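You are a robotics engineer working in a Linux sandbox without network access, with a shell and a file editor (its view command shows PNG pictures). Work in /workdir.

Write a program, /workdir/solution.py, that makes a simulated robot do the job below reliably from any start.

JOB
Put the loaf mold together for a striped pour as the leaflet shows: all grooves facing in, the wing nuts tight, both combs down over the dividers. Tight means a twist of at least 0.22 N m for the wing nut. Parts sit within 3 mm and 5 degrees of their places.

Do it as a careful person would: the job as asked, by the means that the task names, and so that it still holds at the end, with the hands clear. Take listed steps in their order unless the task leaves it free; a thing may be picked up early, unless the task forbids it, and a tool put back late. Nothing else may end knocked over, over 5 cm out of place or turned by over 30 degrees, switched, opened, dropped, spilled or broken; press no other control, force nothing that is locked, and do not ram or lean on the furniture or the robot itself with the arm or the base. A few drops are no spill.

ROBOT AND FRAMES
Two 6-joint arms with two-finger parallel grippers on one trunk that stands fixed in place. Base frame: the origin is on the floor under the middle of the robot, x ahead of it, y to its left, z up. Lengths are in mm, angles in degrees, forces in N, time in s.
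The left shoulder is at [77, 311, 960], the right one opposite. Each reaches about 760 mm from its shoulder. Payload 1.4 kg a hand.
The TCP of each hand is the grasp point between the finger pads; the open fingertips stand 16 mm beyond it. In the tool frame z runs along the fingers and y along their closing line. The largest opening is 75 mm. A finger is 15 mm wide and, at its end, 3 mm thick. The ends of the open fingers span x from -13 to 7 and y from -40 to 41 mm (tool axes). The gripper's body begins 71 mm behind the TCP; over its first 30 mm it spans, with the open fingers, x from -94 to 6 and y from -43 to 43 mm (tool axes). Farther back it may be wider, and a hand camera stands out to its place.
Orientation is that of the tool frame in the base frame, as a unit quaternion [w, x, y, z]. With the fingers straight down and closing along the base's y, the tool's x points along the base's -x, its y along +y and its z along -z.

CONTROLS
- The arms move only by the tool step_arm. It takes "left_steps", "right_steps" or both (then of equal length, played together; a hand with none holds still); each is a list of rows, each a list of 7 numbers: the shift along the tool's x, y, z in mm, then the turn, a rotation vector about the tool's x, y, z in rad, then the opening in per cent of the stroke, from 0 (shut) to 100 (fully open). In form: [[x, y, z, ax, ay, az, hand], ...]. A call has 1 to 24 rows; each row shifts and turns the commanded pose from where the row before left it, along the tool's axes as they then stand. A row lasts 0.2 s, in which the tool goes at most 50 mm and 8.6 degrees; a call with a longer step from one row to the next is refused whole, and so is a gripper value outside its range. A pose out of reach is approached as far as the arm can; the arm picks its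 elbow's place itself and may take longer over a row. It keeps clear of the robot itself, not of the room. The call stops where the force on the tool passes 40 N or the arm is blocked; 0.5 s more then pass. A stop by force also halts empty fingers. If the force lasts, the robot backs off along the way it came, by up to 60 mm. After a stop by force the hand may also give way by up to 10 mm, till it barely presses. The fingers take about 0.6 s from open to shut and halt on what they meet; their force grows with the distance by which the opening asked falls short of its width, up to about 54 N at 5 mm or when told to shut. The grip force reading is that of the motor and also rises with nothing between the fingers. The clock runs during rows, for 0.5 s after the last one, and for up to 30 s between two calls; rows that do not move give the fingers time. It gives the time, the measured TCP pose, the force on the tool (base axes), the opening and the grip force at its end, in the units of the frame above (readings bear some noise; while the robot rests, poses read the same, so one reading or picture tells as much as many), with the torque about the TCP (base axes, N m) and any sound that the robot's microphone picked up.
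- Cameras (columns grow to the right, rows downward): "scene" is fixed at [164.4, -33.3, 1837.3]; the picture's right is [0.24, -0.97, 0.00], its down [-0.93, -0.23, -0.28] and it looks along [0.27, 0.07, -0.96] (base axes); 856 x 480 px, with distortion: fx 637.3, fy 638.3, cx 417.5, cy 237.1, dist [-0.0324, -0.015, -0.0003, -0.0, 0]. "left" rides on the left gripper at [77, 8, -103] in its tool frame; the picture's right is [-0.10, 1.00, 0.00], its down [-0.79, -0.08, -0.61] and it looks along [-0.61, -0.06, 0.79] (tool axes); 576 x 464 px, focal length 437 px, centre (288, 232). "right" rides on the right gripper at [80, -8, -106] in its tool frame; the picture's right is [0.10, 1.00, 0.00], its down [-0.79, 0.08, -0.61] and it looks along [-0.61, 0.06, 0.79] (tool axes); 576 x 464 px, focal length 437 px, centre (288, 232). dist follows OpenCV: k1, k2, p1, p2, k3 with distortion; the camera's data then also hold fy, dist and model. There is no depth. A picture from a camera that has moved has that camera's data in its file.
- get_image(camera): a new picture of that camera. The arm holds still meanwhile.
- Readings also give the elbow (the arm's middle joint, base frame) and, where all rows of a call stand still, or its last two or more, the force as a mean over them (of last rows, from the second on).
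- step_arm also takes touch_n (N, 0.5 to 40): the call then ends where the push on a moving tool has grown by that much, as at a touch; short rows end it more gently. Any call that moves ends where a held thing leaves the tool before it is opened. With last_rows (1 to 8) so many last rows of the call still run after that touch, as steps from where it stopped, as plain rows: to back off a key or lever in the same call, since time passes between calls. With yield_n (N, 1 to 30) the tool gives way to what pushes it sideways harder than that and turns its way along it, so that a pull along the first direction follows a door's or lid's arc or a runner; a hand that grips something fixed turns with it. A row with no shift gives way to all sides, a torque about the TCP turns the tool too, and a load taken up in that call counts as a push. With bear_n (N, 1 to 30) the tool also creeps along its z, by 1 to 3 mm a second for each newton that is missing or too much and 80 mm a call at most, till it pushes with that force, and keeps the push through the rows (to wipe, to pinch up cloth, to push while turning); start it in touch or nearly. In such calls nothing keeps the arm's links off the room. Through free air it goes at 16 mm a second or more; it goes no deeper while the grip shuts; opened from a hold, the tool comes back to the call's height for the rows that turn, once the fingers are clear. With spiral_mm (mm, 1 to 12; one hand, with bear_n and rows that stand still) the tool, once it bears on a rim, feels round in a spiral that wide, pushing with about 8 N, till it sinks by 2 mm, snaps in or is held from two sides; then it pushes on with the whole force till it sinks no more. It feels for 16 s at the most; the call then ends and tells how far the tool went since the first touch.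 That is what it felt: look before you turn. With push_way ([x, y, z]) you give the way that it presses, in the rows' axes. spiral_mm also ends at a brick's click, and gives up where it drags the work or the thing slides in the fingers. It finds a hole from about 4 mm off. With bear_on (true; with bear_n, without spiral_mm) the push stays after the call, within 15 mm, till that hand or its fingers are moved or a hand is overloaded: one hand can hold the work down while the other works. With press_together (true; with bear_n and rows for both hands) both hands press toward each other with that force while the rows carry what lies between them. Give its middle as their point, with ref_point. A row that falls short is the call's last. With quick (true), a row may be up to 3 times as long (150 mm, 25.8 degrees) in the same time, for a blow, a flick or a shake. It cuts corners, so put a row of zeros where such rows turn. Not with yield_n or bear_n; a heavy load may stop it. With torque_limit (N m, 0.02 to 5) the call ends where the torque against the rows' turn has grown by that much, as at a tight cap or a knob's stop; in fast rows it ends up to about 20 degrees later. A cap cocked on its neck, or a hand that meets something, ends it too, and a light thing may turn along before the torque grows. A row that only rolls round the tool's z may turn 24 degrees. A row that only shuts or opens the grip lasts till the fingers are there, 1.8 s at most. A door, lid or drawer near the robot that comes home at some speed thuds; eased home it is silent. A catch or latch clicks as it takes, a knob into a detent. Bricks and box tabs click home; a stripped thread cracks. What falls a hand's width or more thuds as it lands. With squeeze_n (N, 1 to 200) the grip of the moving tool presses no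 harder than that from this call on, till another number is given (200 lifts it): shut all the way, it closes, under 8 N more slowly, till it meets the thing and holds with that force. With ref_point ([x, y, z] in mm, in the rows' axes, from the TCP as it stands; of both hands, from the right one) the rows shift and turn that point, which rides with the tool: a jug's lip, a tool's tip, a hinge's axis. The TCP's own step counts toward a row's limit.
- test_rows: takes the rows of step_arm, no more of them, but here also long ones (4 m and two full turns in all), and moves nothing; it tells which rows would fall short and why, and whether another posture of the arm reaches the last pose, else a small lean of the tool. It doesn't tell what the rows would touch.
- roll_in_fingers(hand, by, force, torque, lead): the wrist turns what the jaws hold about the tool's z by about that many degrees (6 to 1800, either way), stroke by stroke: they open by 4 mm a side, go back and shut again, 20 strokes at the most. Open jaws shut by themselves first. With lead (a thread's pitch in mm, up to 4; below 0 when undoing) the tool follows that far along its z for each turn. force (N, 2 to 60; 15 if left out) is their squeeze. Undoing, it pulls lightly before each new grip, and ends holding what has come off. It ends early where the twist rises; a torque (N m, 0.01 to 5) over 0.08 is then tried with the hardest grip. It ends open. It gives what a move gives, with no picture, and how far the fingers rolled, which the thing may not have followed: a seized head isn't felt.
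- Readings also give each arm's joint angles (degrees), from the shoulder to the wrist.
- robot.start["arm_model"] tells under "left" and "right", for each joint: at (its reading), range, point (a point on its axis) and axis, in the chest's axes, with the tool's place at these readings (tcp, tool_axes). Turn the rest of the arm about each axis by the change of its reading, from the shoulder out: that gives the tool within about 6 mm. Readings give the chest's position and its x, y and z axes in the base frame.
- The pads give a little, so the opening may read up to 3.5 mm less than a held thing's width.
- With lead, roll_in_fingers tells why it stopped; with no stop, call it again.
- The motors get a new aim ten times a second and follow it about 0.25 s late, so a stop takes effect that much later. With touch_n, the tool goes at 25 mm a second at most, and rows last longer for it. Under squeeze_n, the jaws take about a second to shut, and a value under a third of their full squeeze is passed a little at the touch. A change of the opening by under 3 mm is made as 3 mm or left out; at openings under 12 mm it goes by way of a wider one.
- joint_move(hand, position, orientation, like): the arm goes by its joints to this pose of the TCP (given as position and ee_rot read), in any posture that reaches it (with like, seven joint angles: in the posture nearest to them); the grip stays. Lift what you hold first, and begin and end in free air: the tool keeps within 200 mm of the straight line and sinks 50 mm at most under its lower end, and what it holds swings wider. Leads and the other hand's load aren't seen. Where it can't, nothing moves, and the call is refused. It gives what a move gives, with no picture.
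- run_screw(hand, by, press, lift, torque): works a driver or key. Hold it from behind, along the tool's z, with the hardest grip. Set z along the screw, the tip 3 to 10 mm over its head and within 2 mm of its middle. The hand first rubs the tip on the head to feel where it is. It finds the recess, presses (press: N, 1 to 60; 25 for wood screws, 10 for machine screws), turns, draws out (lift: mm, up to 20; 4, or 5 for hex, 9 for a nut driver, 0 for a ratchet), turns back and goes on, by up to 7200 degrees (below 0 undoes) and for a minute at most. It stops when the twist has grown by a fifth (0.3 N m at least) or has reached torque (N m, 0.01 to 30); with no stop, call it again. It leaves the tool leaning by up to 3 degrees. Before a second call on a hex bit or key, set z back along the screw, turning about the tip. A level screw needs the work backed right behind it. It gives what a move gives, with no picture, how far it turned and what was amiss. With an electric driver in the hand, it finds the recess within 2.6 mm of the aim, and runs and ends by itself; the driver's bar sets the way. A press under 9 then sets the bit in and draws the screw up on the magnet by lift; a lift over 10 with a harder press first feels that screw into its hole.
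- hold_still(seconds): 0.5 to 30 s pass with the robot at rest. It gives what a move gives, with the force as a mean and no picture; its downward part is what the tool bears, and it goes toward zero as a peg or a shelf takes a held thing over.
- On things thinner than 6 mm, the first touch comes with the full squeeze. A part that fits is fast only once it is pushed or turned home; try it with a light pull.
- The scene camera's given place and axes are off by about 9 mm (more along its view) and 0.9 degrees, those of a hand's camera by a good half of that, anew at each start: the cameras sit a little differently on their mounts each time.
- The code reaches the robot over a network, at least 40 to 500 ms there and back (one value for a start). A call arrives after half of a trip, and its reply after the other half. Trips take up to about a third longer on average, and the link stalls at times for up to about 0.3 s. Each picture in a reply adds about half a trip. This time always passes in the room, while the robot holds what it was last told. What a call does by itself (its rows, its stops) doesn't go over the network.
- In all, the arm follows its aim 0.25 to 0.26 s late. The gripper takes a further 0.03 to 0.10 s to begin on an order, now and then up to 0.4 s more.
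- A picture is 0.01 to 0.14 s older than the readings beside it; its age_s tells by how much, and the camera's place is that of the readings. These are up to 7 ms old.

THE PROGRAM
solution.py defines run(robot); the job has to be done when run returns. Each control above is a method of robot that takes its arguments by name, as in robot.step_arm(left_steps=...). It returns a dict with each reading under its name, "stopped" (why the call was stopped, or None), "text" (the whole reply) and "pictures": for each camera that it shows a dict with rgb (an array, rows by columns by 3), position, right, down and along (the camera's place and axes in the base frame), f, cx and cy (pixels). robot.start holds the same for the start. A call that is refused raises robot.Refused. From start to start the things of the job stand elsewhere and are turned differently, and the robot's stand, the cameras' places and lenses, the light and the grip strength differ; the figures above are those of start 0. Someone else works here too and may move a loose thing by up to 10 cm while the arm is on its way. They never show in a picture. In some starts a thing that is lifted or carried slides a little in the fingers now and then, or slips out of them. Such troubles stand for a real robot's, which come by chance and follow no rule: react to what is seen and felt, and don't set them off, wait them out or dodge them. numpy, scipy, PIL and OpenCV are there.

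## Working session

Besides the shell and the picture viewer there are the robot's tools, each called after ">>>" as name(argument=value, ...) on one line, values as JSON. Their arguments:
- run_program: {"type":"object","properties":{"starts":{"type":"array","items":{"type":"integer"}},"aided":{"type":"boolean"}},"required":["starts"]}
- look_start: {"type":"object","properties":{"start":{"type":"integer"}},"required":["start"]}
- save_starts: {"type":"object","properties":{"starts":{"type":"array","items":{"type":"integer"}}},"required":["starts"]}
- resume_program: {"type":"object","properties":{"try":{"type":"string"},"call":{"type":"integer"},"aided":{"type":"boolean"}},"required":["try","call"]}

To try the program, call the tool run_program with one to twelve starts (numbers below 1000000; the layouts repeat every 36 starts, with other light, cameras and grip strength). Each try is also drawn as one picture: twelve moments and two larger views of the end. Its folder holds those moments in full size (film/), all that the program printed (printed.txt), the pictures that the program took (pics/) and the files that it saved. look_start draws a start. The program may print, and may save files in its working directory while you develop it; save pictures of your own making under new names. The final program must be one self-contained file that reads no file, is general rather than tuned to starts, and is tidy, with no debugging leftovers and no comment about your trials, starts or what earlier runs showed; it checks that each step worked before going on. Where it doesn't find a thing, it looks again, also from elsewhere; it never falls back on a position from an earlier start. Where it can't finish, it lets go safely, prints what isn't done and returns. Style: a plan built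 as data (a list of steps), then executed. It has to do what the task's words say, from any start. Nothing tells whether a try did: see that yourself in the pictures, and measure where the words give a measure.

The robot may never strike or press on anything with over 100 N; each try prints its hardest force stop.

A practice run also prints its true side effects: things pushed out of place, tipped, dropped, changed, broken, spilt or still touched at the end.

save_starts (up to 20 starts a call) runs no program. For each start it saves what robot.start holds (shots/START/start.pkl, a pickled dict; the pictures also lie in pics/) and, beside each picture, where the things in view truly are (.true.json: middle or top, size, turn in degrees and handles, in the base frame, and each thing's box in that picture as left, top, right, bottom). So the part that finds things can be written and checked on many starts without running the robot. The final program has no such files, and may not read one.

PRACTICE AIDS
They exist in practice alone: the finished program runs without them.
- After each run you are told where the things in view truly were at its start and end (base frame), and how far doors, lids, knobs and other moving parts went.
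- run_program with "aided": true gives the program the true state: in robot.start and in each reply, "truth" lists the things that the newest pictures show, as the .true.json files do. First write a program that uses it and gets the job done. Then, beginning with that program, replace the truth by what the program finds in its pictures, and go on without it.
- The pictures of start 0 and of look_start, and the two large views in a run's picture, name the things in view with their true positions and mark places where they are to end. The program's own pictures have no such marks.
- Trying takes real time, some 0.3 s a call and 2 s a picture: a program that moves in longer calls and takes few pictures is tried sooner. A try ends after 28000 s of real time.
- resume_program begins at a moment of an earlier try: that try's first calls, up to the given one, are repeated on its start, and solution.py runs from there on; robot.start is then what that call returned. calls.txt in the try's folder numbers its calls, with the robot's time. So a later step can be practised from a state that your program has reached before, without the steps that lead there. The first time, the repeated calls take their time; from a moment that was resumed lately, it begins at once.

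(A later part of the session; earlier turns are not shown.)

```bash
cd /workdir; ls; wc -l src/*.py tools/*.py
```

```text
exp
old
pics
runs
shots
solution.py
src
start0
tools
  189 src/a_kin.py
  185 src/b_shapes.py
  304 src/c_fit.py
  175 src/d_belief.py
  152 src/e_space.py
  228 src/f_cell.py
  193 src/g_plan.py
  207 src/h_hands.py
  123 src/i_fitting.py
  149 src/j_nuts.py
    2 tools/all.py
   34 tools/dbg.py
   81 tools/dev.py
   14 tools/mk.py
   17 tools/mont.py
    7 tools/off.py
    3 tools/sub.py
   10 tools/v.py
 2073 total
```

```bash
cd /workdir; cat src/a_kin.py src/b_shapes.py
```

```text
import math
import time
import numpy as np
import cv2
from scipy.sparse.csgraph import dijkstra
from scipy.spatial.transform import Rotation

# ---------------------------------------------------------------- frames

X, Y, Z = np.eye(3)


def unit(v):
    v = np.asarray(v, float)
    return v / (np.linalg.norm(v) + 1e-12)


def rot(v):
    """Rotation matrix of a rotation vector in radians."""
    return cv2.Rodrigues(np.asarray(v, float).reshape(3, 1))[0]


def rotvec(R):
    return Rotation.from_matrix(R).as_rotvec()


def turn(axis, degrees):
    return rot(unit(axis) * math.radians(degrees))


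def frame(R=None, p=(0, 0, 0)):
    T = np.eye(4)
    if R is not None:
        T[:3, :3] = R
    T[:3, 3] = p
    return T


def inv(T):
    return frame(T[:3, :3].T, -T[:3, :3].T @ T[:3, 3])


def apply(T, points):
    return np.asarray(points, float) @ T[:3, :3].T + T[:3, 3]


def shifted(T, d):
    return frame(T[:3, :3], T[:3, 3] + np.asarray(d, float))


def turned_about(T, R, point):
    point = np.asarray(point, float)
    return frame(R @ T[:3, :3], R @ (T[:3, 3] - point) + point)


def between(A, B, s):
    R = rot(s * rotvec(B[:3, :3] @ A[:3, :3].T)) @ A[:3, :3]
    return frame(R, A[:3, 3] + s * (B[:3, 3] - A[:3, 3]))


def apart(A, B):
    """Distance in mm and angle in degrees between two frames."""
    c = (np.trace(A[:3, :3].T @ B[:3, :3]) - 1) / 2
    return float(np.linalg.norm(A[:3, 3] - B[:3, 3])), math.degrees(math.acos(min(1, max(-1, c))))


def twist(T):
    return np.concatenate([T[:3, 3], rotvec(T[:3, :3])])


def untwist(x):
    return frame(rot(x[3:]), x[:3])


def adjoint(T):
    R, (x, y, z) = T[:3, :3], T[:3, 3]
    A = np.zeros((6, 6))
    A[:3, :3] = A[3:, 3:] = R
    A[:3, 3:] = np.array([[0, -z, y], [z, 0, -x], [-y, x, 0]]) @ R
    return A


def spread(mm, degrees, about=None):
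    """Covariance of a pose; `about` is the frame, in the pose's own axes, that the figures refer to."""
    S = np.diag(np.concatenate([np.broadcast_to(mm, 3), np.radians(np.broadcast_to(degrees, 3))]) ** 2)
    return S if about is None else adjoint(about) @ S @ adjoint(about).T


def heading(v):
    return math.degrees(math.atan2(v[1], v[0]))


def wrap(a, period=360.0):
    return (a + period / 2) % period - period / 2


def level(degrees):
    return np.array([math.cos(math.radians(degrees)), math.sin(math.radians(degrees)), 0.0])


def axes_zy(z, y):
    z = unit(z)
    y = unit(y - z * (np.asarray(y, float) @ z))
    return np.column_stack([np.cross(y, z), y, z])


# ---------------------------------------------------------------- arms

SIDE = {'left': -1, 'right': 1}
OTHER = {'left': 'right', 'right': 'left'}
LIMITS = np.array([[-148, 173], [-88, 118], [2, 175], [-88, 88], [2, 178], [-118, 118]], float)
UPPER, FORE, FORE_BEND = 264.0, math.hypot(245, 60), math.atan2(60, 245)
WRIST, HAND, CRANK = 74.0, 166.3, 44.0
TOOL_DOWN = np.diag([-1.0, 1.0, -1.0])


def shoulder(hand):
    return np.array([60.0, -300.0 * SIDE[hand], 960.0])


def _rx(a):
    c, s = math.cos(a), math.sin(a)
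    return np.array([[1, 0, 0], [0, c, -s], [0, s, c]])


def _ry(a):
    c, s = math.cos(a), math.sin(a)
    return np.array([[c, 0, s], [0, 1, 0], [-s, 0, c]])


def _rz(a):
    c, s = math.cos(a), math.sin(a)
    return np.array([[c, -s, 0], [s, c, 0], [0, 0, 1]])


def chain(hand, q):
    """Tool frame, joint points and joint axes for six joint angles."""
    s = SIDE[hand]
    a = np.radians(q)
    R0 = _rz(s * a[0])
    p0 = shoulder(hand)
    p1 = p0 + R0[:, 0] * 20
    R1 = R0 @ _ry(a[1])
    p2 = p1 + R1[:, 2] * UPPER
    R2 = R1 @ _ry(a[2] - math.pi / 2)
    p3 = p2 + R2 @ [245.0, 0, 60.0]
    R3 = R2 @ _ry(a[3] - math.pi / 2)
    p4 = p3 - R3[:, 2] * WRIST
    R4 = R3 @ _rx(-s * (a[4] - math.pi / 2))
    R5 = R4 @ _rz(-s * a[5])
    T = frame(R5 @ TOOL_DOWN, p4 + R5 @ [-CRANK, 0, -HAND])
    y = R0[:, 1]
    return T, np.array([p0, p1, p2, p3, p4, p4]), np.array([s * Z, y, y, y, -s * R3[:, 0], -s * R4[:, 2]])


def forward(hand, q):
    return chain(hand, q)[0]


def inverse(hand, T):
    """Elbow-up joint angles for a tool frame, or None beyond the arm's length."""
    s = SIDE[hand]
    R5 = T[:3, :3] @ TOOL_DOWN
    w = T[:3, 3] - R5 @ [-CRANK, 0, -HAND] - shoulder(hand)
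    az = math.atan2(w[1], w[0])
    M = _rz(-az) @ R5
    pitch = math.atan2(M[0, 2], M[2, 2])
    M = _ry(-pitch) @ M
    yaw = math.atan2(-M[1, 2], M[2, 2])
    M = _rx(-yaw) @ M
    roll = math.atan2(M[1, 0], M[0, 0])
    r = math.hypot(w[0], w[1]) - 20 + WRIST * math.sin(pitch)
    h = w[2] + WRIST * math.cos(pitch)
    c = (r * r + h * h - UPPER ** 2 - FORE ** 2) / (2 * UPPER * FORE)
    if abs(c) > 1:
        return None
    bend = math.acos(c)
    a1 = math.atan2(r, h) - math.atan2(FORE * math.sin(bend), UPPER + FORE * c)
    a2 = bend + FORE_BEND
    q = np.degrees([s * az, a1, a2, pitch + math.pi - a1 - a2, math.pi / 2 - s * yaw, -s * roll])
    q[3] = wrap(q[3])
    return q


def slack(q):
    """Degrees left to the nearest joint limit; a nearly straight elbow counts as one."""
    if q is None:
        return -99.0
    return float(min((q - LIMITS[:, 0]).min(), (LIMITS[:, 1] - q).min(), (q[2] - 25) * 0.5))


# ---------------------------------------------------------------- shapes of the parts

TABLE = 740.0
BOARD_THICK, BASE_THICK, WALL_HIGH = 8.0, 21.0, 70.0
STUD_X, STUD_Y, STUD_TOP = 78.0, 61.0, 98.0
GROOVE_X, NOTCH_X, NOTCH_DEEP, LANE = 107.0, 33.0, 8.0, 25.0
HUB_RADIUS, HUB_HIGH, WING_THICK = 7.5, 9.6, 3.0
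WING = [(7.3, 2.9), (11.6, 4.7), (17.1, 11.2), (17.5, 14.0), (16.0, 18.3), (13.2, 19.2), (9.8, 18.4), (5.6, 9.8)]
BOTH = (-1, 1)
FAR = 999.0


class Shape:
    """Solid boxes, convex edges with their two face normals, and upright rods."""

    def __init__(self, colour, boxes, edges=(), normals=(), rods=(), rounding=0.0):
        self.colour, self.rods, self.rounding = colour, list(rods), rounding
        self.boxes = np.array(boxes, float).reshape(-1, 2, 3)
        self.edges = np.array(edges, float).reshape(-1, 2, 3)
        self.normals = np.array(normals, float).reshape(-1, 2, 3)
        self.bounds = np.array([self.boxes[:, 0].min(0), self.boxes[:, 1].max(0)])
        self.hull = self.bounds[None]

    @property
    def middle(self):
        return self.bounds.mean(0)

    @property
    def corners(self):
        return np.array([[self.bounds[i, 0], self.bounds[j, 1], self.bounds[k, 2]]
                         for i in (0, 1) for j in (0, 1) for k in (0, 1)])

    def add_edges(self, edges, normals):
        self.edges = np.concatenate([self.edges, edges])
        self.normals = np.concatenate([self.normals, normals])

    def add_ring(self, centre, radius, face, rim=False, sides=12):
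        """The mouth of an upright hole, or the rim of an upright cylinder, on the face with this normal."""
        points = np.array([centre + radius * 1.02 * level(360 * k / sides) for k in range(sides + 1)])
        self.add_edges(np.stack([points[:-1], points[1:]], 1),
                       [[face, level(360 * (k + 0.5) / sides) if rim else face] for k in range(sides)])


def joined(items):
    """Merge (low, high, tag) items that continue each other along one axis."""
    for k in (2, 1, 0):
        rest = [j for j in range(3) if j != k]
        merged = []
        for lo, hi, tag in sorted(items, key=lambda it: it[0][k]):
            for m in merged:
                if m[2] == tag and m[1][k] == lo[k] and all(m[0][j] == lo[j] and m[1][j] == hi[j] for j in rest):
                    m[1][k] = hi[k]
                    break
            else:
                merged.append((list(lo), list(hi), tag))
        items = merged
    return items


def carved(colour, length, thickness, height, rounding=0.0, cuts=()):
    """A block standing on z = 0, less the given boxes."""
    lo, hi = [-length / 2, -thickness / 2, 0.0], [length / 2, thickness / 2, height]
    g = [sorted({lo[k], hi[k]} | {min(max(c[j][k], lo[k]), hi[k]) for c in cuts for j in (0, 1)}) for k in range(3)]
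    mid = np.stack(np.meshgrid(*[(np.array(a[1:]) + a[:-1]) / 2 for a in g], indexing='ij'), -1)
    solid = np.ones(mid.shape[:3], bool)
    for a, b in cuts:
        solid &= ~((mid > a) & (mid < b)).all(-1)
    cells = [([g[k][c[k]] for k in range(3)], [g[k][c[k] + 1] for k in range(3)], 0) for c in np.argwhere(solid)]
    lines = []
    for k in range(3):
        a, b = (k + 1) % 3, (k + 2) % 3
        M = np.transpose(np.pad(solid, 1), (k, a, b)).astype(int)[1:-1]
        count = M[:, :-1, :-1] + M[:, 1:, :-1] + M[:, :-1, 1:] + M[:, 1:, 1:]
        for i, j, m in np.argwhere(count == 1):
            p = np.zeros((2, 3))
            p[:, k], p[:, a], p[:, b] = g[k][i:i + 2], g[a][j], g[b][m]
            n = np.zeros((2, 3))
            n[0, a] = 1 if M[i, j, m:m + 2].any() else -1
            n[1, b] = 1 if M[i, j:j + 2, m].any() else -1
            lines.append((p[0], p[1], tuple(n.ravel())))
    lines = joined(lines)
    return Shape(colour, [c[:2] for c in joined(cells)], [e[:2] for e in lines], [e[2] for e in lines], rounding=rounding)


def cut(x, width, y=(-FAR, FAR), z=(-FAR, FAR)):
    return [x - width / 2, y[0], z[0]], [x + width / 2, y[1], z[1]]


def wall_shape():
    wall = carved('white', 250, 22, WALL_HIGH, 0.0, [cut(s * GROOVE_X, 13, y=(-FAR, -5)) for s in BOTH] +
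                  [cut(s * NOTCH_X, 9.5, z=(WALL_HIGH - NOTCH_DEEP, FAR)) for s in BOTH])
    for s in BOTH:
        wall.add_ring(np.array([s * STUD_X, 0, WALL_HIGH]), 3.85, Z)
        wall.add_ring(np.array([s * STUD_X, 0, 0]), 3.85, -Z)
    return wall


def base_shape():
    slab = carved('white', 270, 160, BASE_THICK)
    studs = [(i * STUD_X, j * STUD_Y, BASE_THICK, STUD_TOP - 1, 2.85) for i in BOTH for j in BOTH]
    boxes = [slab.boxes[0]] + [[[x - 2, y - 2, BASE_THICK], [x + 2, y + 2, STUD_TOP]] for x, y, *_ in studs]
    base = Shape('white', boxes, slab.edges, slab.normals, studs, 0.7)
    base.hull = base.boxes + [[-1, -1, 0], [1, 1, 0]]
    return base


def nut_shape():
    half = WING_THICK / 2
    boxes = [[[-a, -b, 0], [a, b, HUB_HIGH]] for a, b in ((6.7, 3), (5.1, 5.1), (3, 6.7))]
    for s in BOTH:
        for r0, r1, z0, z1 in ((7, 11.5, 5, 12), (9, 15, 9, 16), (11, 17.1, 12, 15), (10.5, 16, 15, 18.8)):
            boxes.append([[min(s * r0, s * r1), -half, z0], [max(s * r0, s * r1), half, z1]])
    nut = Shape('metal', boxes, rods=[(0, 0, 0, HUB_HIGH, HUB_RADIUS)])
    for s in BOTH:
        points = np.array([[s * r, 0, z] for r, z in WING])
            outward = s * unit(np.cross(Y, b - a))
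            nut.add_edges([[a + t * half * Y, b + t * half * Y] for t in BOTH], [[t * Y, outward] for t in BOTH])
    for z, face in ((0, -Z), (HUB_HIGH, Z)):
        nut.add_ring(z * Z, HUB_RADIUS, face, rim=True, sides=16)
        nut.add_ring(z * Z, 3.0, face, sides=8)
    nut.bounds = np.array([[-17.5, -HUB_RADIUS, 0], [17.5, HUB_RADIUS, 19.2]])
    nut.hull = np.array([[[-HUB_RADIUS, -HUB_RADIUS, 0], [HUB_RADIUS, HUB_RADIUS, HUB_HIGH]], [[-17.5, -half, 4], [17.5, half, 19.2]]])
    return nut


def leaflet_shape():
    leaflet = carved('white', 420, 2, 297)
    leaflet.hull = np.array([[[-214, -8, -10], [214, 120, 302]]], float)
    return leaflet


# Every part stands on z = 0 with its length along x and its grooves, if any, toward -y.
SHAPES = {
    'base': base_shape(),
    'wall': wall_shape(),
    'plate': carved('teal', 110.6, 11.8, WALL_HIGH, 0.25, [cut(k * LANE, 5, y=(-FAR, -0.8)) for k in (-1, 0, 1)]),
    'divider': carved('pink', 209, 3, 85, 0.3),
    'comb': carved('yellow', 144, 8, 38, 0.7, [cut(k * LANE, 5.4, z=(-FAR, 24)) for k in (-1, 0, 1)]),
    'nut': nut_shape(),
    'board': carved('blue', 280, 240, BOARD_THICK, 1.2),
    'leaflet': leaflet_shape(),
}
KILOGRAMS = {'wall': 0.35, 'plate': 0.08, 'divider': 0.06, 'comb': 0.04, 'nut': 0.02, 'base': 0.0}


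# ---------------------------------------------------------------- shape of the gripper

STROKE, TIP = 75.0, 15.6
# A finger's outer front edge, inner back edge and inner front edge: x, distance from the pad, z.
FINGER_OUTER = [(6.7, 2.2, 13.4), (6.7, 3.05, 10), (6.8, 4.2, 3), (6.9, 5.55, -5), (7.0, 7.1, -14), (7.2, 11.05, -24),
                (7.3, 15.5, -35), (7.5, 20.0, -46)]
FINGER_BACK = [(-5.1, 0, 13.4), (-8.0, 0, 10), (-12.7, 0, 5), (-18.25, 0.1, -1), (-23.3, 0.4, -7), (-28.4, 0.7, -13),
               (-33.5, 1.0, -19), (-38.5, 1.3, -25)]
FINGER_INNER = [(6.7, 0, 13.4), (6.9, 0.35, -5), (7.3, 2.2, -35)]
# Slabs that enclose a finger: upper z, lower z, reach toward -x, thickness.
FINGER_SLABS = [(14.5, 10, 8, 3.2), (10, 4, 14, 4.3), (4, -4, 21, 5.7), (-4, -14, 30, 7.4), (-14, -22, 37, 10.5),
                (-22, -30, 45, 13.8), (-30, -38, 56, 17), (-38, -48, 74, 21), (-48, -71, 94, 26)]
FINGER_REACH = np.array([5.1, 9, 17, 30, 43, 53, 63, 75, 94])
HAND_BOXES = [([-94, -50, -101], [10, 50, -62]), ([-84, -40, -205], [-6, 40, -101])]


def gripper_shape(gap, camera=None):
    """Both fingers and the palm in the tool frame; with the camera's place, also the camera and its arm."""
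    boxes, edges, normals = [], [], []
    for s in BOTH:
        A, B, C = (np.array(line) * [1, s, 1] + s * gap / 2 * Y for line in (FINGER_OUTER, FINGER_BACK, FINGER_INNER))
        edges += [[A[0], C[0]], [C[0], B[0]], C[:2], C[1:]]
        normals += [[X, Z], [-s * Y, Z], [X, -s * Y], [X, -s * Y]]
        for k in range(len(A) - 1):
            edges += [A[k:k + 2], B[k:k + 2]]
            normals += [[X, s * unit(np.cross(X, A[k + 1] - A[k]))], [-s * Y, unit(np.cross(Y, B[k + 1] - B[k]))]]
        for hi, lo, back, thick in FINGER_SLABS:
            inner, outer = s * gap / 2, s * (gap / 2 + thick)
            boxes.append([[-back, min(inner, outer), lo], [7.5, max(inner, outer), hi]])
    boxes += HAND_BOXES
    if camera is not None:
        boxes += [[camera + [-18, -18, -30], camera + [20, 18, 8]], [[-6, -18, -160], [camera[0], 18, -112]]]
    gripper = Shape('dark', boxes, edges, normals)
    gripper.hull = gripper.boxes.copy()
    for fingers in np.split(gripper.hull[:2 * len(FINGER_SLABS)], 2):
        fingers[:, 0, 0], fingers[0, 1, 2] = -FINGER_REACH, TIP
    return gripper
```

```bash
cd /workdir; cat src/c_fit.py src/d_belief.py
```

```text
# ---------------------------------------------------------------- pictures

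CHROMA = {'white': (0.0, 0.0), 'wood': (0.19, -0.30), 'blue': (-0.25, 0.22), 'teal': (-0.70, 0.04),
          'pink': (0.46, 0.17), 'yellow': (0.16, -0.85)}
CHROMA_SPREAD = {'white': 0.07, 'wood': 0.08, 'blue': 0.09, 'teal': 0.19, 'pink': 0.16, 'yellow': 0.19}


def camera_frame(picture):
    R = np.column_stack([picture['right'], picture['down'], picture['along']])
    return frame(Rotation.from_matrix(R).as_matrix(), picture['position'])


def log_chroma(image):
    v = np.log(image + 8)
    return v[..., 0] - v[..., 1], v[..., 2] - v[..., 1]


def colour_cast(rgb):
    """The camera's tint, from where the wood and the neutral surfaces lie in chroma."""
    small = cv2.blur(rgb[..., :3].astype(np.float32), (5, 5))[::4, ::4]
    a, b = log_chroma(small[small.max(-1) > 45])
    hist = np.histogram2d(a, b, 120, [[-0.6, 0.6], [-0.7, 0.5]])[0]
    hist = np.sqrt(cv2.GaussianBlur(hist, (0, 0), 2.0))
    best = (-1.0, 0.0, 0.0)
    for i in range(-12, 19):
        for j in range(-20, 13):
            score = sum(w * hist[int(round(CHROMA[c][0] * 100)) + 60 + i, int(round(CHROMA[c][1] * 100)) + 70 + j]
                        for c, w in (('white', 2.0), ('wood', 1.0), ('blue', 0.3)))
            best = max(best, (score, i / 100, j / 100))
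    return np.array(best[1:])


class Lens:
    """The geometry of a picture taken by `camera`."""

    def __init__(self, picture, camera):
        self.camera = camera
        self.f = np.array([picture['f'], picture.get('fy') or picture['f']])
        self.centre = np.array([picture['cx'], picture['cy']]) - 0.5
        self.size = np.array(picture['rgb'].shape[1::-1])

    @property
    def T(self):
        return self.camera.T

    def pixels(self, points):
        """Pixels of points given in the camera's frame."""
        return points[..., :2] / np.maximum(points[..., 2:], 1.0) * self.f + self.centre

    def project(self, points):
        return self.pixels(apply(inv(self.T), points))

    def inside(self, uv, margin=2):
        return ((uv >= margin) & (uv <= self.size - 1 - margin)).all(-1)

    def shows(self, points, margin=2):
        return self.inside(self.project(points), margin) & ((points - self.T[:3, 3]) @ self.T[:3, 2] > 30)

    def on_level(self, uv, z):
        """Where the rays through these pixels meet the horizontal plane at z."""
        xy = (np.asarray(uv, float) - self.centre) / self.f
        T = self.T
        d = np.concatenate([xy, np.ones_like(xy[..., :1])], -1) @ T[:3, :3].T
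        return T[:3, 3] + d * (z - T[2, 3]) / np.minimum(d[..., 2:], -1e-3)


class View(Lens):
    """A picture, with each pixel's share in every colour class."""

    def __init__(self, picture, camera, cast):
        super().__init__(picture, camera)
        self.rgb = np.ascontiguousarray(picture['rgb'][..., :3])
        if picture.get('dist') is not None:
            lens = np.array([[self.f[0], 0, self.centre[0]], [0, self.f[1], self.centre[1]], [0, 0, 1]])
            self.rgb = cv2.undistort(self.rgb, lens, np.array(picture['dist'], float))
        self.smooth = cv2.GaussianBlur(self.rgb.astype(np.float32), (0, 0), 0.6)
        a, b = log_chroma(cv2.GaussianBlur(self.smooth, (0, 0), 0.6))
        a, b = a - np.float32(cast[0]), b - np.float32(cast[1])
        like = {c: np.exp(-1.5 * np.sqrt(((a - u) ** 2 + (b - v) ** 2) / CHROMA_SPREAD[c] ** 2 + 1)) + np.float32(1e-9)
                for c, (u, v) in CHROMA.items()}
        total = sum(like.values())
        self.share = {c: v / total for c, v in like.items()}
        bright = np.maximum(np.maximum(self.smooth[..., 0], self.smooth[..., 1]), self.smooth[..., 2])
        limit = np.float32(0.5 * np.percentile(bright[::4, ::4], 85) + 1)
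        light = 1 / (1 + np.exp(np.clip(10 * (limit - bright) / limit, -20, 20)))
        neutral = self.share['white']
        self.share.update(metal=neutral, white=neutral * light, dark=neutral * (1 - light))


def lookup(image, uv):
    flat = uv.astype(np.float32).reshape(-1, 2)
    rows = np.zeros((len(flat) // 1024 + 1, 1024, 2), np.float32)
    rows.reshape(-1, 2)[:len(flat)] = flat
    out = cv2.remap(image, rows, None, cv2.INTER_LINEAR, borderMode=cv2.BORDER_REPLICATE)
    return out.reshape(-1, *image.shape[2:])[:len(flat)].reshape(uv.shape[:-1] + image.shape[2:])


def ray_spans(boxes, origin, direction):
    inverse_direction = 1 / np.where(np.abs(direction) < 1e-9, 1e-9, direction)[:, None]
    t0 = (boxes[None, :, 0] - origin[:, None]) * inverse_direction
    t1 = (boxes[None, :, 1] - origin[:, None]) * inverse_direction
    lo, hi = np.minimum(t0, t1), np.maximum(t0, t1)
    return (np.maximum(np.maximum(lo[..., 0], lo[..., 1]), lo[..., 2]),
            np.minimum(np.minimum(hi[..., 0], hi[..., 1]), hi[..., 2]))


def sight(points, eye, solids, colour=None):
    """Which points the (shape, pose) solids hide from the eye, and which have that colour behind them."""
    hidden, backed = np.zeros(len(points), bool), np.zeros(len(points), bool)
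    way = eye - points
    length = np.linalg.norm(way, axis=1)
    way = way / length[:, None]
    for shape, T in solids:
        R = T[:3, :3]
        p, d = (points - T[:3, 3]) @ R, way @ R
        near, far = ray_spans(shape.bounds[None], p, d)
        hit = np.flatnonzero(far[:, 0] > near[:, 0])
        if len(hit):
            near, far = ray_spans(shape.boxes, p[hit], d[hit])
            hidden[hit] |= ((far > np.maximum(near, 0) + 0.6) & (near < length[hit, None] - 35)).any(1)
            if shape.colour == colour:
                backed[hit] |= (np.minimum(far, -1) > near).any(1)
    return hidden, backed


# ---------------------------------------------------------------- fitting outlines

SPACING = 5.0
PEAKS = 5


def outline(shape, eye):
    """Edges, their face normals and whether they belong to a bare metal rod, as seen from the eye."""
    corner = shape.normals.sum(1)
    way = eye - shape.edges.mean(1)
    tangent_point = np.cross(shape.edges[:, 1] - shape.edges[:, 0], way)
    tangent_point *= np.sign((tangent_point * corner).sum(1))[:, None]
    crease = (np.einsum('ijk,ik->ij', shape.normals, way) > 0).all(1)
    bulge = np.where(crease[:, None], corner, tangent_point)
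    bulge = bulge / (np.linalg.norm(bulge, axis=1, keepdims=True) + 1e-9) - corner
    square = np.abs((shape.normals[:, 0] * shape.normals[:, 1]).sum(1)) < 0.01
    edges, normals = [shape.edges + (shape.rounding * bulge * square[:, None])[:, None]], [shape.normals]
    for x, y, z0, z1, r in shape.rods:
        toward = unit([eye[0] - x, eye[1] - y, 0])
        for s in BOTH:
            side = s * np.array([-toward[1], toward[0], 0])
            edges.append(np.array([[[x, y, z0], [x, y, z1]]]) + side * r)
            normals.append(np.array([[side + toward, side - toward]]) * math.sqrt(0.5))
    edges = np.concatenate(edges)
    return edges, np.concatenate(normals), np.arange(len(edges)) >= len(shape.edges)


class Trace:
    """The points along a shape's edges that a view shows, and how they move in it with the shape's pose."""

    def __init__(self, view, shape, T, solids, spacing=SPACING):
        self.view, self.shape, self.count, self.seen = view, shape, 0, 0.0
        camera = view.T
        to_camera = inv(camera) @ T
        eye = inv(to_camera)[:3, 3]
        edges, normals, rod = outline(shape, eye)
        way = eye - edges.mean(1)
        facing = np.einsum('ijk,ik->ij', normals, way) > 0
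        span = edges[:, 1] - edges[:, 0]
        distance = np.maximum(np.linalg.norm(way, axis=1), 60)
        n = np.ceil(np.linalg.norm(span, axis=1) * view.f[0] / distance / spacing).astype(int) * facing.any(1)
        e = np.repeat(np.arange(len(n)), n)
        along = (np.arange(len(e)) - np.repeat(np.cumsum(n) - n, n) + 0.5) / n[e]
        P = edges[e, 0] + span[e] * along[:, None]
        Q = apply(to_camera, P)
        uv = view.pixels(Q)
        step = view.pixels(Q + (span[e] / n[e, None]) @ to_camera[:3, :3].T) - uv
        size = np.linalg.norm(step, axis=1)
        keep = np.flatnonzero((Q[:, 2] > 30) & view.inside(uv, 3) & (size * n[e] > 1.5))
        if not len(keep):
            return
        proud = apply(T, P[keep] + normals[e[keep]].sum(1) * shape.rounding)
        own = [] if shape.colour == 'dark' else [(shape, T)]
        hidden, backed = sight(proud, camera[:3, 3], own + solids, shape.colour)
        keep, backed = keep[~hidden], backed[~hidden]
        if not len(keep):
            return
        e, P, Q, uv, size = e[keep], P[keep], Q[keep], uv[keep], size[keep]
        self.tangent = step[keep] / size[:, None]
        across = np.column_stack([-self.tangent[:, 1], self.tangent[:, 0]])
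        outward = view.pixels(Q + normals[e].sum(1) @ to_camera[:3, :3].T * 0.2) - uv
        across *= np.where((outward * across).sum(1) < 0, -1, 1)[:, None]
        self.count, self.edge, self.points, self.uv, self.across = len(e), e, P, uv, across
        self.rod = rod[e] & (shape.colour != 'metal')
        self.contour = ~facing[e].all(1) & ~backed & ~self.rod
        self.width = np.minimum(size * n[e] / 4, 1.8)
        underside = (normals[e] @ T[2, :3]).min(1) < -0.9
        self.weight = np.minimum(1, size / SPACING) * np.where(self.rod, 0.6, 1) * np.where(underside, 0.3, 1)
        self.seen, self.scale = float(self.weight.sum()), float(np.median(Q[:, 2]) / view.f[0])
        g = across * view.f / Q[:, 2:]
        g = np.column_stack([g, -(g * Q[:, :2]).sum(1) / Q[:, 2]]) @ to_camera[:3, :3]
        self.J = np.hstack([g, np.cross(P, g)])

    def doubt(self, S):
        """By how many pixels the edges may be off for a pose with this covariance."""
        return float(np.sqrt(np.percentile(((self.J @ S) * self.J).sum(1), 85)))

    def probe(self, reach):
        """Find the picture's edges within reach across each point."""
        view = self.view
        t = np.arange(-reach - 3, reach + 4, dtype=float)
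        line = self.uv[:, None] + self.across[:, None] * t[None, :, None]
        side = (self.tangent * self.width[:, None])[:, None]
        colour = (lookup(view.smooth, line - side) + lookup(view.smooth, line) + lookup(view.smooth, line + side)) / 3
        slope = np.linalg.norm(colour[:, 2:] - colour[:, :-2], axis=-1)
        contrast = slope[:, 2:-2] / (colour[:, 3:-3].mean(-1) + 40)
        a, b, c = slope[:, 1:-3], slope[:, 2:-2], slope[:, 3:-1]
        strength = contrast ** 2 / (contrast ** 2 + 0.09 ** 2) * ((b >= a) & (b > c)) * view.inside(line[:, 3:-3])
        own = lookup(view.share[self.shape.colour], line)
        inner, outer = own[:, 1:-5], own[:, 5:-1]
        gate = np.where(self.contour[:, None], inner * (1 - 0.7 * outer), np.maximum(inner, outer))
        strength *= np.where(self.rod[:, None], 0.6, 0.45 + 0.4 * gate if self.shape.colour == 'metal' else 0.1 + 0.9 * gate)
        place = t[3:-3] + np.clip(0.5 * (a - c) / np.minimum(a - 2 * b + c, -1e-6), -0.5, 0.5)
        best = np.argsort(-strength, axis=1)[:, :PEAKS]
        self.offsets, self.strengths = np.take_along_axis(place, best, 1), np.take_along_axis(strength, best, 1)

    def likeness(self, x, blur):
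        return self.strengths * np.exp(-0.5 * ((self.offsets - (self.J @ x)[:, None]) / blur) ** 2)

    def settle(self, x, mean, H, blurs, weight):
        """Slide the pose onto the nearest edges; gives it and what the edges tell about it."""
        for blur in blurs:
            like = self.likeness(x, blur)
            total = like.sum(1)
            aim = (like * self.offsets).sum(1) / (total + 1e-12)
            w = weight * total / (total + 0.04) / max(blur, 1.0) ** 2
            information = (self.J.T * w) @ self.J
            x = np.linalg.solve(H + information, H @ mean + self.J.T @ (w * aim))
        return x, information

    def search(self, mean, S, H, reach):
        """Draw poses from the belief and settle the most promising ones."""
        rng = np.random.default_rng(0)
        some = rng.permutation(self.count)[:300]
        draws = mean + rng.normal(size=(40 * reach, 6)) @ np.linalg.cholesky(S).T
        blur = max(1.5, reach / 10)
        t = np.arange(-reach - 1, reach + 2)
        profile = (self.strengths[some, :, None] * np.exp(-0.5 * ((self.offsets[some, :, None] - t) / blur) ** 2)).max(1)
        index = np.clip(np.rint(draws @ self.J[some].T).astype(int) + reach + 1, 0, len(t) - 1)
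        score = (profile * self.weight[some, None])[np.arange(len(some)), index].sum(1)
        blurs = np.repeat(np.geomspace(blur * 1.3, 1.3, 4), 2)
        ends = [self.settle(x, mean, H, blurs, self.weight)[0] for x in [np.zeros(6), *draws[np.argsort(-score)[:6]]]]
        return max(ends, key=lambda x: self.weight @ np.log1p(self.likeness(x, 1.5).sum(1) / 0.15) - (x - mean) @ H @ (x - mean))

    def support(self, x=np.zeros(6)):
        """Per point, how well an edge of the picture lies under it."""
        return (np.minimum(self.strengths / 0.25, 1) * (np.abs(self.offsets - (self.J @ x)[:, None]) < 1.3)).max(1)


class Match:
    """The pose near T, within the covariance S, at which a shape's edges lie on the picture's."""

    def __init__(self, view, shape, T, S, solids, trace=None):
        self.T, self.support, self.seen = T, 0.0, 0.0
        trace = trace or Trace(view, shape, T, solids)
        if not trace.count:
            return
        H = np.linalg.inv(S)
        reach = int(min(60, 3 * trace.doubt(S) + 3))
        while trace.count and reach > 6:
            trace.probe(reach)
            self.T = self.T @ untwist(trace.search(twist(inv(self.T) @ T), S, H, reach))
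            trace, reach = Trace(view, shape, self.T, solids), reach * 2 // 5
        if not trace.count:
            return
        trace.probe(5)
        # The points of one edge share its error, so a long edge counts for less than their sum.
        weight = trace.weight / (1 + 0.08 * np.bincount(trace.edge, trace.weight))[trace.edge]
        x, self.information = trace.settle(np.zeros(6), twist(inv(self.T) @ T), H, (2, 1.5, 1.2, 1, 1, 0.8, 0.7, 0.7), weight)
        self.T = self.T @ untwist(x)
        self.shift = twist(inv(T) @ self.T)
        self.surprise = float(self.shift @ H @ self.shift)
        self.seen, self.support = trace.seen, float(trace.weight @ trace.support(x) / trace.seen)


def face_points(shape, eye, count=160):
    """Points spread over the faces of a shape that look toward the eye."""
    rng = np.random.default_rng(1)
    size = shape.boxes[:, 1] - shape.boxes[:, 0]
    way = eye - shape.boxes.mean(1)
    area = (size.prod(1)[:, None] / size * np.abs(way) / np.linalg.norm(way, axis=1, keepdims=True)).ravel()
    box, axis = np.divmod(rng.choice(len(area), count, p=area / area.sum()), 3)
    share = rng.uniform(0.1, 0.9, (count, 3))
    share[np.arange(count), axis] = way[box, axis] > 0
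    return shape.boxes[box, 0] + share * size[box]


def presence(view, shape, T, solids):
    """How much of the shape's visible surface has its colour, and which share of that surface is visible."""
    eye = view.T[:3, 3]
    points = apply(T, face_points(shape, apply(inv(T), eye)))
    uv = view.project(points)
    shown = view.shows(points) & ~sight(points, eye, solids)[0]
    if not shown.any():
        return 0.0, 0.0
    colour = 'metal' if shape.colour == 'white' else shape.colour
    return float(lookup(view.share[colour], uv[shown]).mean()), float(shown.mean())


# ---------------------------------------------------------------- what is believed about the world

class Thing:
    """A part, a board or a camera, placed in the world or on a parent."""

    size = 6

    def __init__(self, kind, local, parent=None):
        self.kind, self.shape, self.local, self.parent = kind, SHAPES.get(kind), local, parent
        self.sightings = self.misses = self.failures = 0
        self.seat = self.nominal = None

    @property
    def T(self):
        return self.local if self.parent is None else self.parent.T @ self.local

    @property
    def middle(self):
        return apply(self.T, self.shape.middle)

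    @property
    def held(self):
        return isinstance(self.parent, Tool)

    def nudge(self, x):
        self.local = self.local @ untwist(x)

    def play(self, mm, degrees):
        """Covariance of a slip between the pads, or of a shift on what the thing stands on."""
        if self.held:
            firm = 0.6 if self.kind == 'nut' else 0.08
            return spread(mm * np.array([1, 0.1, 1]), degrees * np.array([firm, 1, firm]), inv(self.local) @ frame(None, 5 * Z))
        if self.kind == 'nut' and self.T[2, 2] < 0.8:
            return spread(mm * np.array([1, 0.2, 1]), degrees * np.array([1, 1, 1.5]), frame(None, 5 * Z))
        return spread(mm * np.array([1, 1, 0.05]), degrees * np.array([0.05, 0.05, 1]), frame(self.T[:3, :3].T, self.shape.middle))


class Tool:
    """A hand's true frame: its joint readings, corrected by a model of the arm's errors."""

    size = 28
    OFFSET, PLAY, SAG, STAND, FINGERS = slice(0, 6), slice(6, 12), slice(12, 16), slice(16, 22), slice(22, 28)
    PLAY_SPREAD = 0.12
    SPREAD = np.concatenate([[1, 1.2, 1.2, 2, 2, 2.5], [PLAY_SPREAD] * 6, [0.04, 0.06, 0.3, 0.4],
                             [7, 5, 5], np.radians([0.3, 0.5, 0.3]), [1.5] * 3, np.radians([0.4] * 3)])

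    def __init__(self, hand, q):
        self.hand, self.q, self.load, self.parent = hand, q, 0.0, None
        self.errors = np.zeros(self.size)
        self.errors[self.SAG] = 0.05, 0.08, 0.4, 0.5
        self.nudge(0)

    def nudge(self, x):
        self.errors = self.errors + x
        self.stand = frame(None, shoulder(self.hand)) @ untwist(self.errors[self.STAND]) @ frame(None, -shoulder(self.hand))
        self.fingers = untwist(self.errors[self.FINGERS])
        self.T = self.place(self.q)

    def torques(self, q):
        """Rough gravity torques in N m on the second to the fifth joint."""
        a = np.radians(q)
        pitch, yaw = a[1] + a[2] + a[3] - math.pi, a[4] - math.pi / 2
        hand = 0.65 + 1.7 * self.load
        wrist = -(1.0 + 0.7 * self.load + hand * math.cos(yaw)) * math.sin(pitch) + 0.1
        elbow = wrist + (4.5 + 2.5 * self.load) * math.sin(a[1] + a[2] - FORE_BEND)
        return np.array([elbow + (7.6 + 2.6 * self.load) * math.sin(a[1]), elbow, wrist, -hand * math.sin(yaw) * math.cos(pitch)])

    def bend(self, q):
        bend = self.errors[self.OFFSET] + self.errors[self.PLAY]
        bend[1:5] += self.errors[self.SAG] * self.torques(q)
        return bend

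    def bent(self, q):
        return q + self.bend(q + self.bend(q))

    def place(self, q):
        """The true tool frame at these joint readings."""
        return self.stand @ forward(self.hand, self.bent(q)) @ self.fingers

    def solve(self, T):
        """The joint readings at which the tool truly stands at T, or None."""
        bent = inverse(self.hand, inv(self.stand) @ T @ inv(self.fingers))
        return None if bent is None else bent - self.bend(bent)

    def basis(self):
        """How the tool frame moves with each error."""
        bent = self.bent(self.q)
        T, points, axes = chain(self.hand, bent)
        joints = np.radians(np.vstack([(np.cross(axes, T[:3, 3] - points) @ T[:3, :3]).T, (axes @ T[:3, :3]).T]))
        stand = adjoint(inv(T) @ frame(None, shoulder(self.hand)))
        return np.hstack([joints, joints, joints[:, 1:5] * self.torques(bent), stand, np.eye(6)])


class Belief:
    """A Kalman filter over the arms' errors, the cameras' mounts and the poses of all things."""

    def __init__(self):
        self.nodes, self.P = [], np.zeros((0, 0))

    def slot(self, node):
        start = sum(n.size for n in self.nodes[:self.nodes.index(node)])
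        return slice(start, start + node.size)

    def add(self, node, S):
        self.nodes.append(node)
        self.P = np.pad(self.P, (0, node.size))
        self.loosen(node, S)
        return node

    def remove(self, node):
        slot = self.slot(node)
        self.P = np.delete(np.delete(self.P, slot, 0), slot, 1)
        self.nodes.remove(node)

    def loosen(self, node, S):
        slot = self.slot(node)
        self.P[slot, slot] += S

    def put(self, thing, local, parent, S):
        """Forget where a thing was; it now stands at `local` on `parent`."""
        slot = self.slot(thing)
        self.P[slot], self.P[:, slot] = 0, 0
        self.P[slot, slot] = S
        thing.local, thing.parent, thing.misses = local, parent, 0

    def follow(self, tool, q):
        """Joints that have moved take up their play anew."""
        kept = np.exp(-np.abs(q - tool.q) / 1.5)
        start = self.slot(tool).start
        offset, play = start + np.arange(6), start + 6 + np.arange(6)
        self.P[play] *= kept[:, None]
        self.P[:, play] *= kept
        self.P[play, play] += (1 - kept ** 2) * Tool.PLAY_SPREAD ** 2
        self.P[offset, offset] += (1 - kept) ** 4 * 0.02 ** 2
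        tool.errors[Tool.PLAY] *= kept
        tool.q = q
        tool.nudge(0)

    def jacobian(self, node):
        C = np.zeros((6, len(self.P)))
        if isinstance(node, Tool):
            C[:, self.slot(node)] = node.basis()
            return C
        if node.parent is not None:
            C = adjoint(inv(node.local)) @ self.jacobian(node.parent)
        if node in self.nodes:
            C[:, self.slot(node)] = np.eye(6)
        return C

    def relative(self, node, anchor):
        """How a node's pose in the anchor's frame moves with the state."""
        return self.jacobian(node) - adjoint(inv(node.T) @ anchor.T) @ self.jacobian(anchor)

    def covariance(self, node, anchor):
        C = self.relative(node, anchor)
        return C @ self.P @ C.T

    def absorb(self, C, S, shift, information):
        """Take in a pose that was fitted under the covariance S of the function C of the state."""
        PC = self.P @ C.T
        x = PC @ np.linalg.solve(S, shift)
        self.P -= PC @ information @ np.linalg.solve(np.eye(6) + S @ information, PC.T)
        self.P = (self.P + self.P.T) / 2
        for node in self.nodes:
            node.nudge(x[self.slot(node)])

    def measure(self, view, thing, solids, trace):
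        """Fit a thing in a view; gives the match and a function that takes it in."""
        C = self.relative(thing, view.camera)
        floor = spread(0.3 * trace.scale, 0.05, frame(None, trace.points.mean(0)))
        S = C @ self.P @ C.T + floor
        found = Match(view, thing.shape, thing.T, S, solids, trace)
        return found, lambda: self.absorb(C, S, found.shift, found.information)
```

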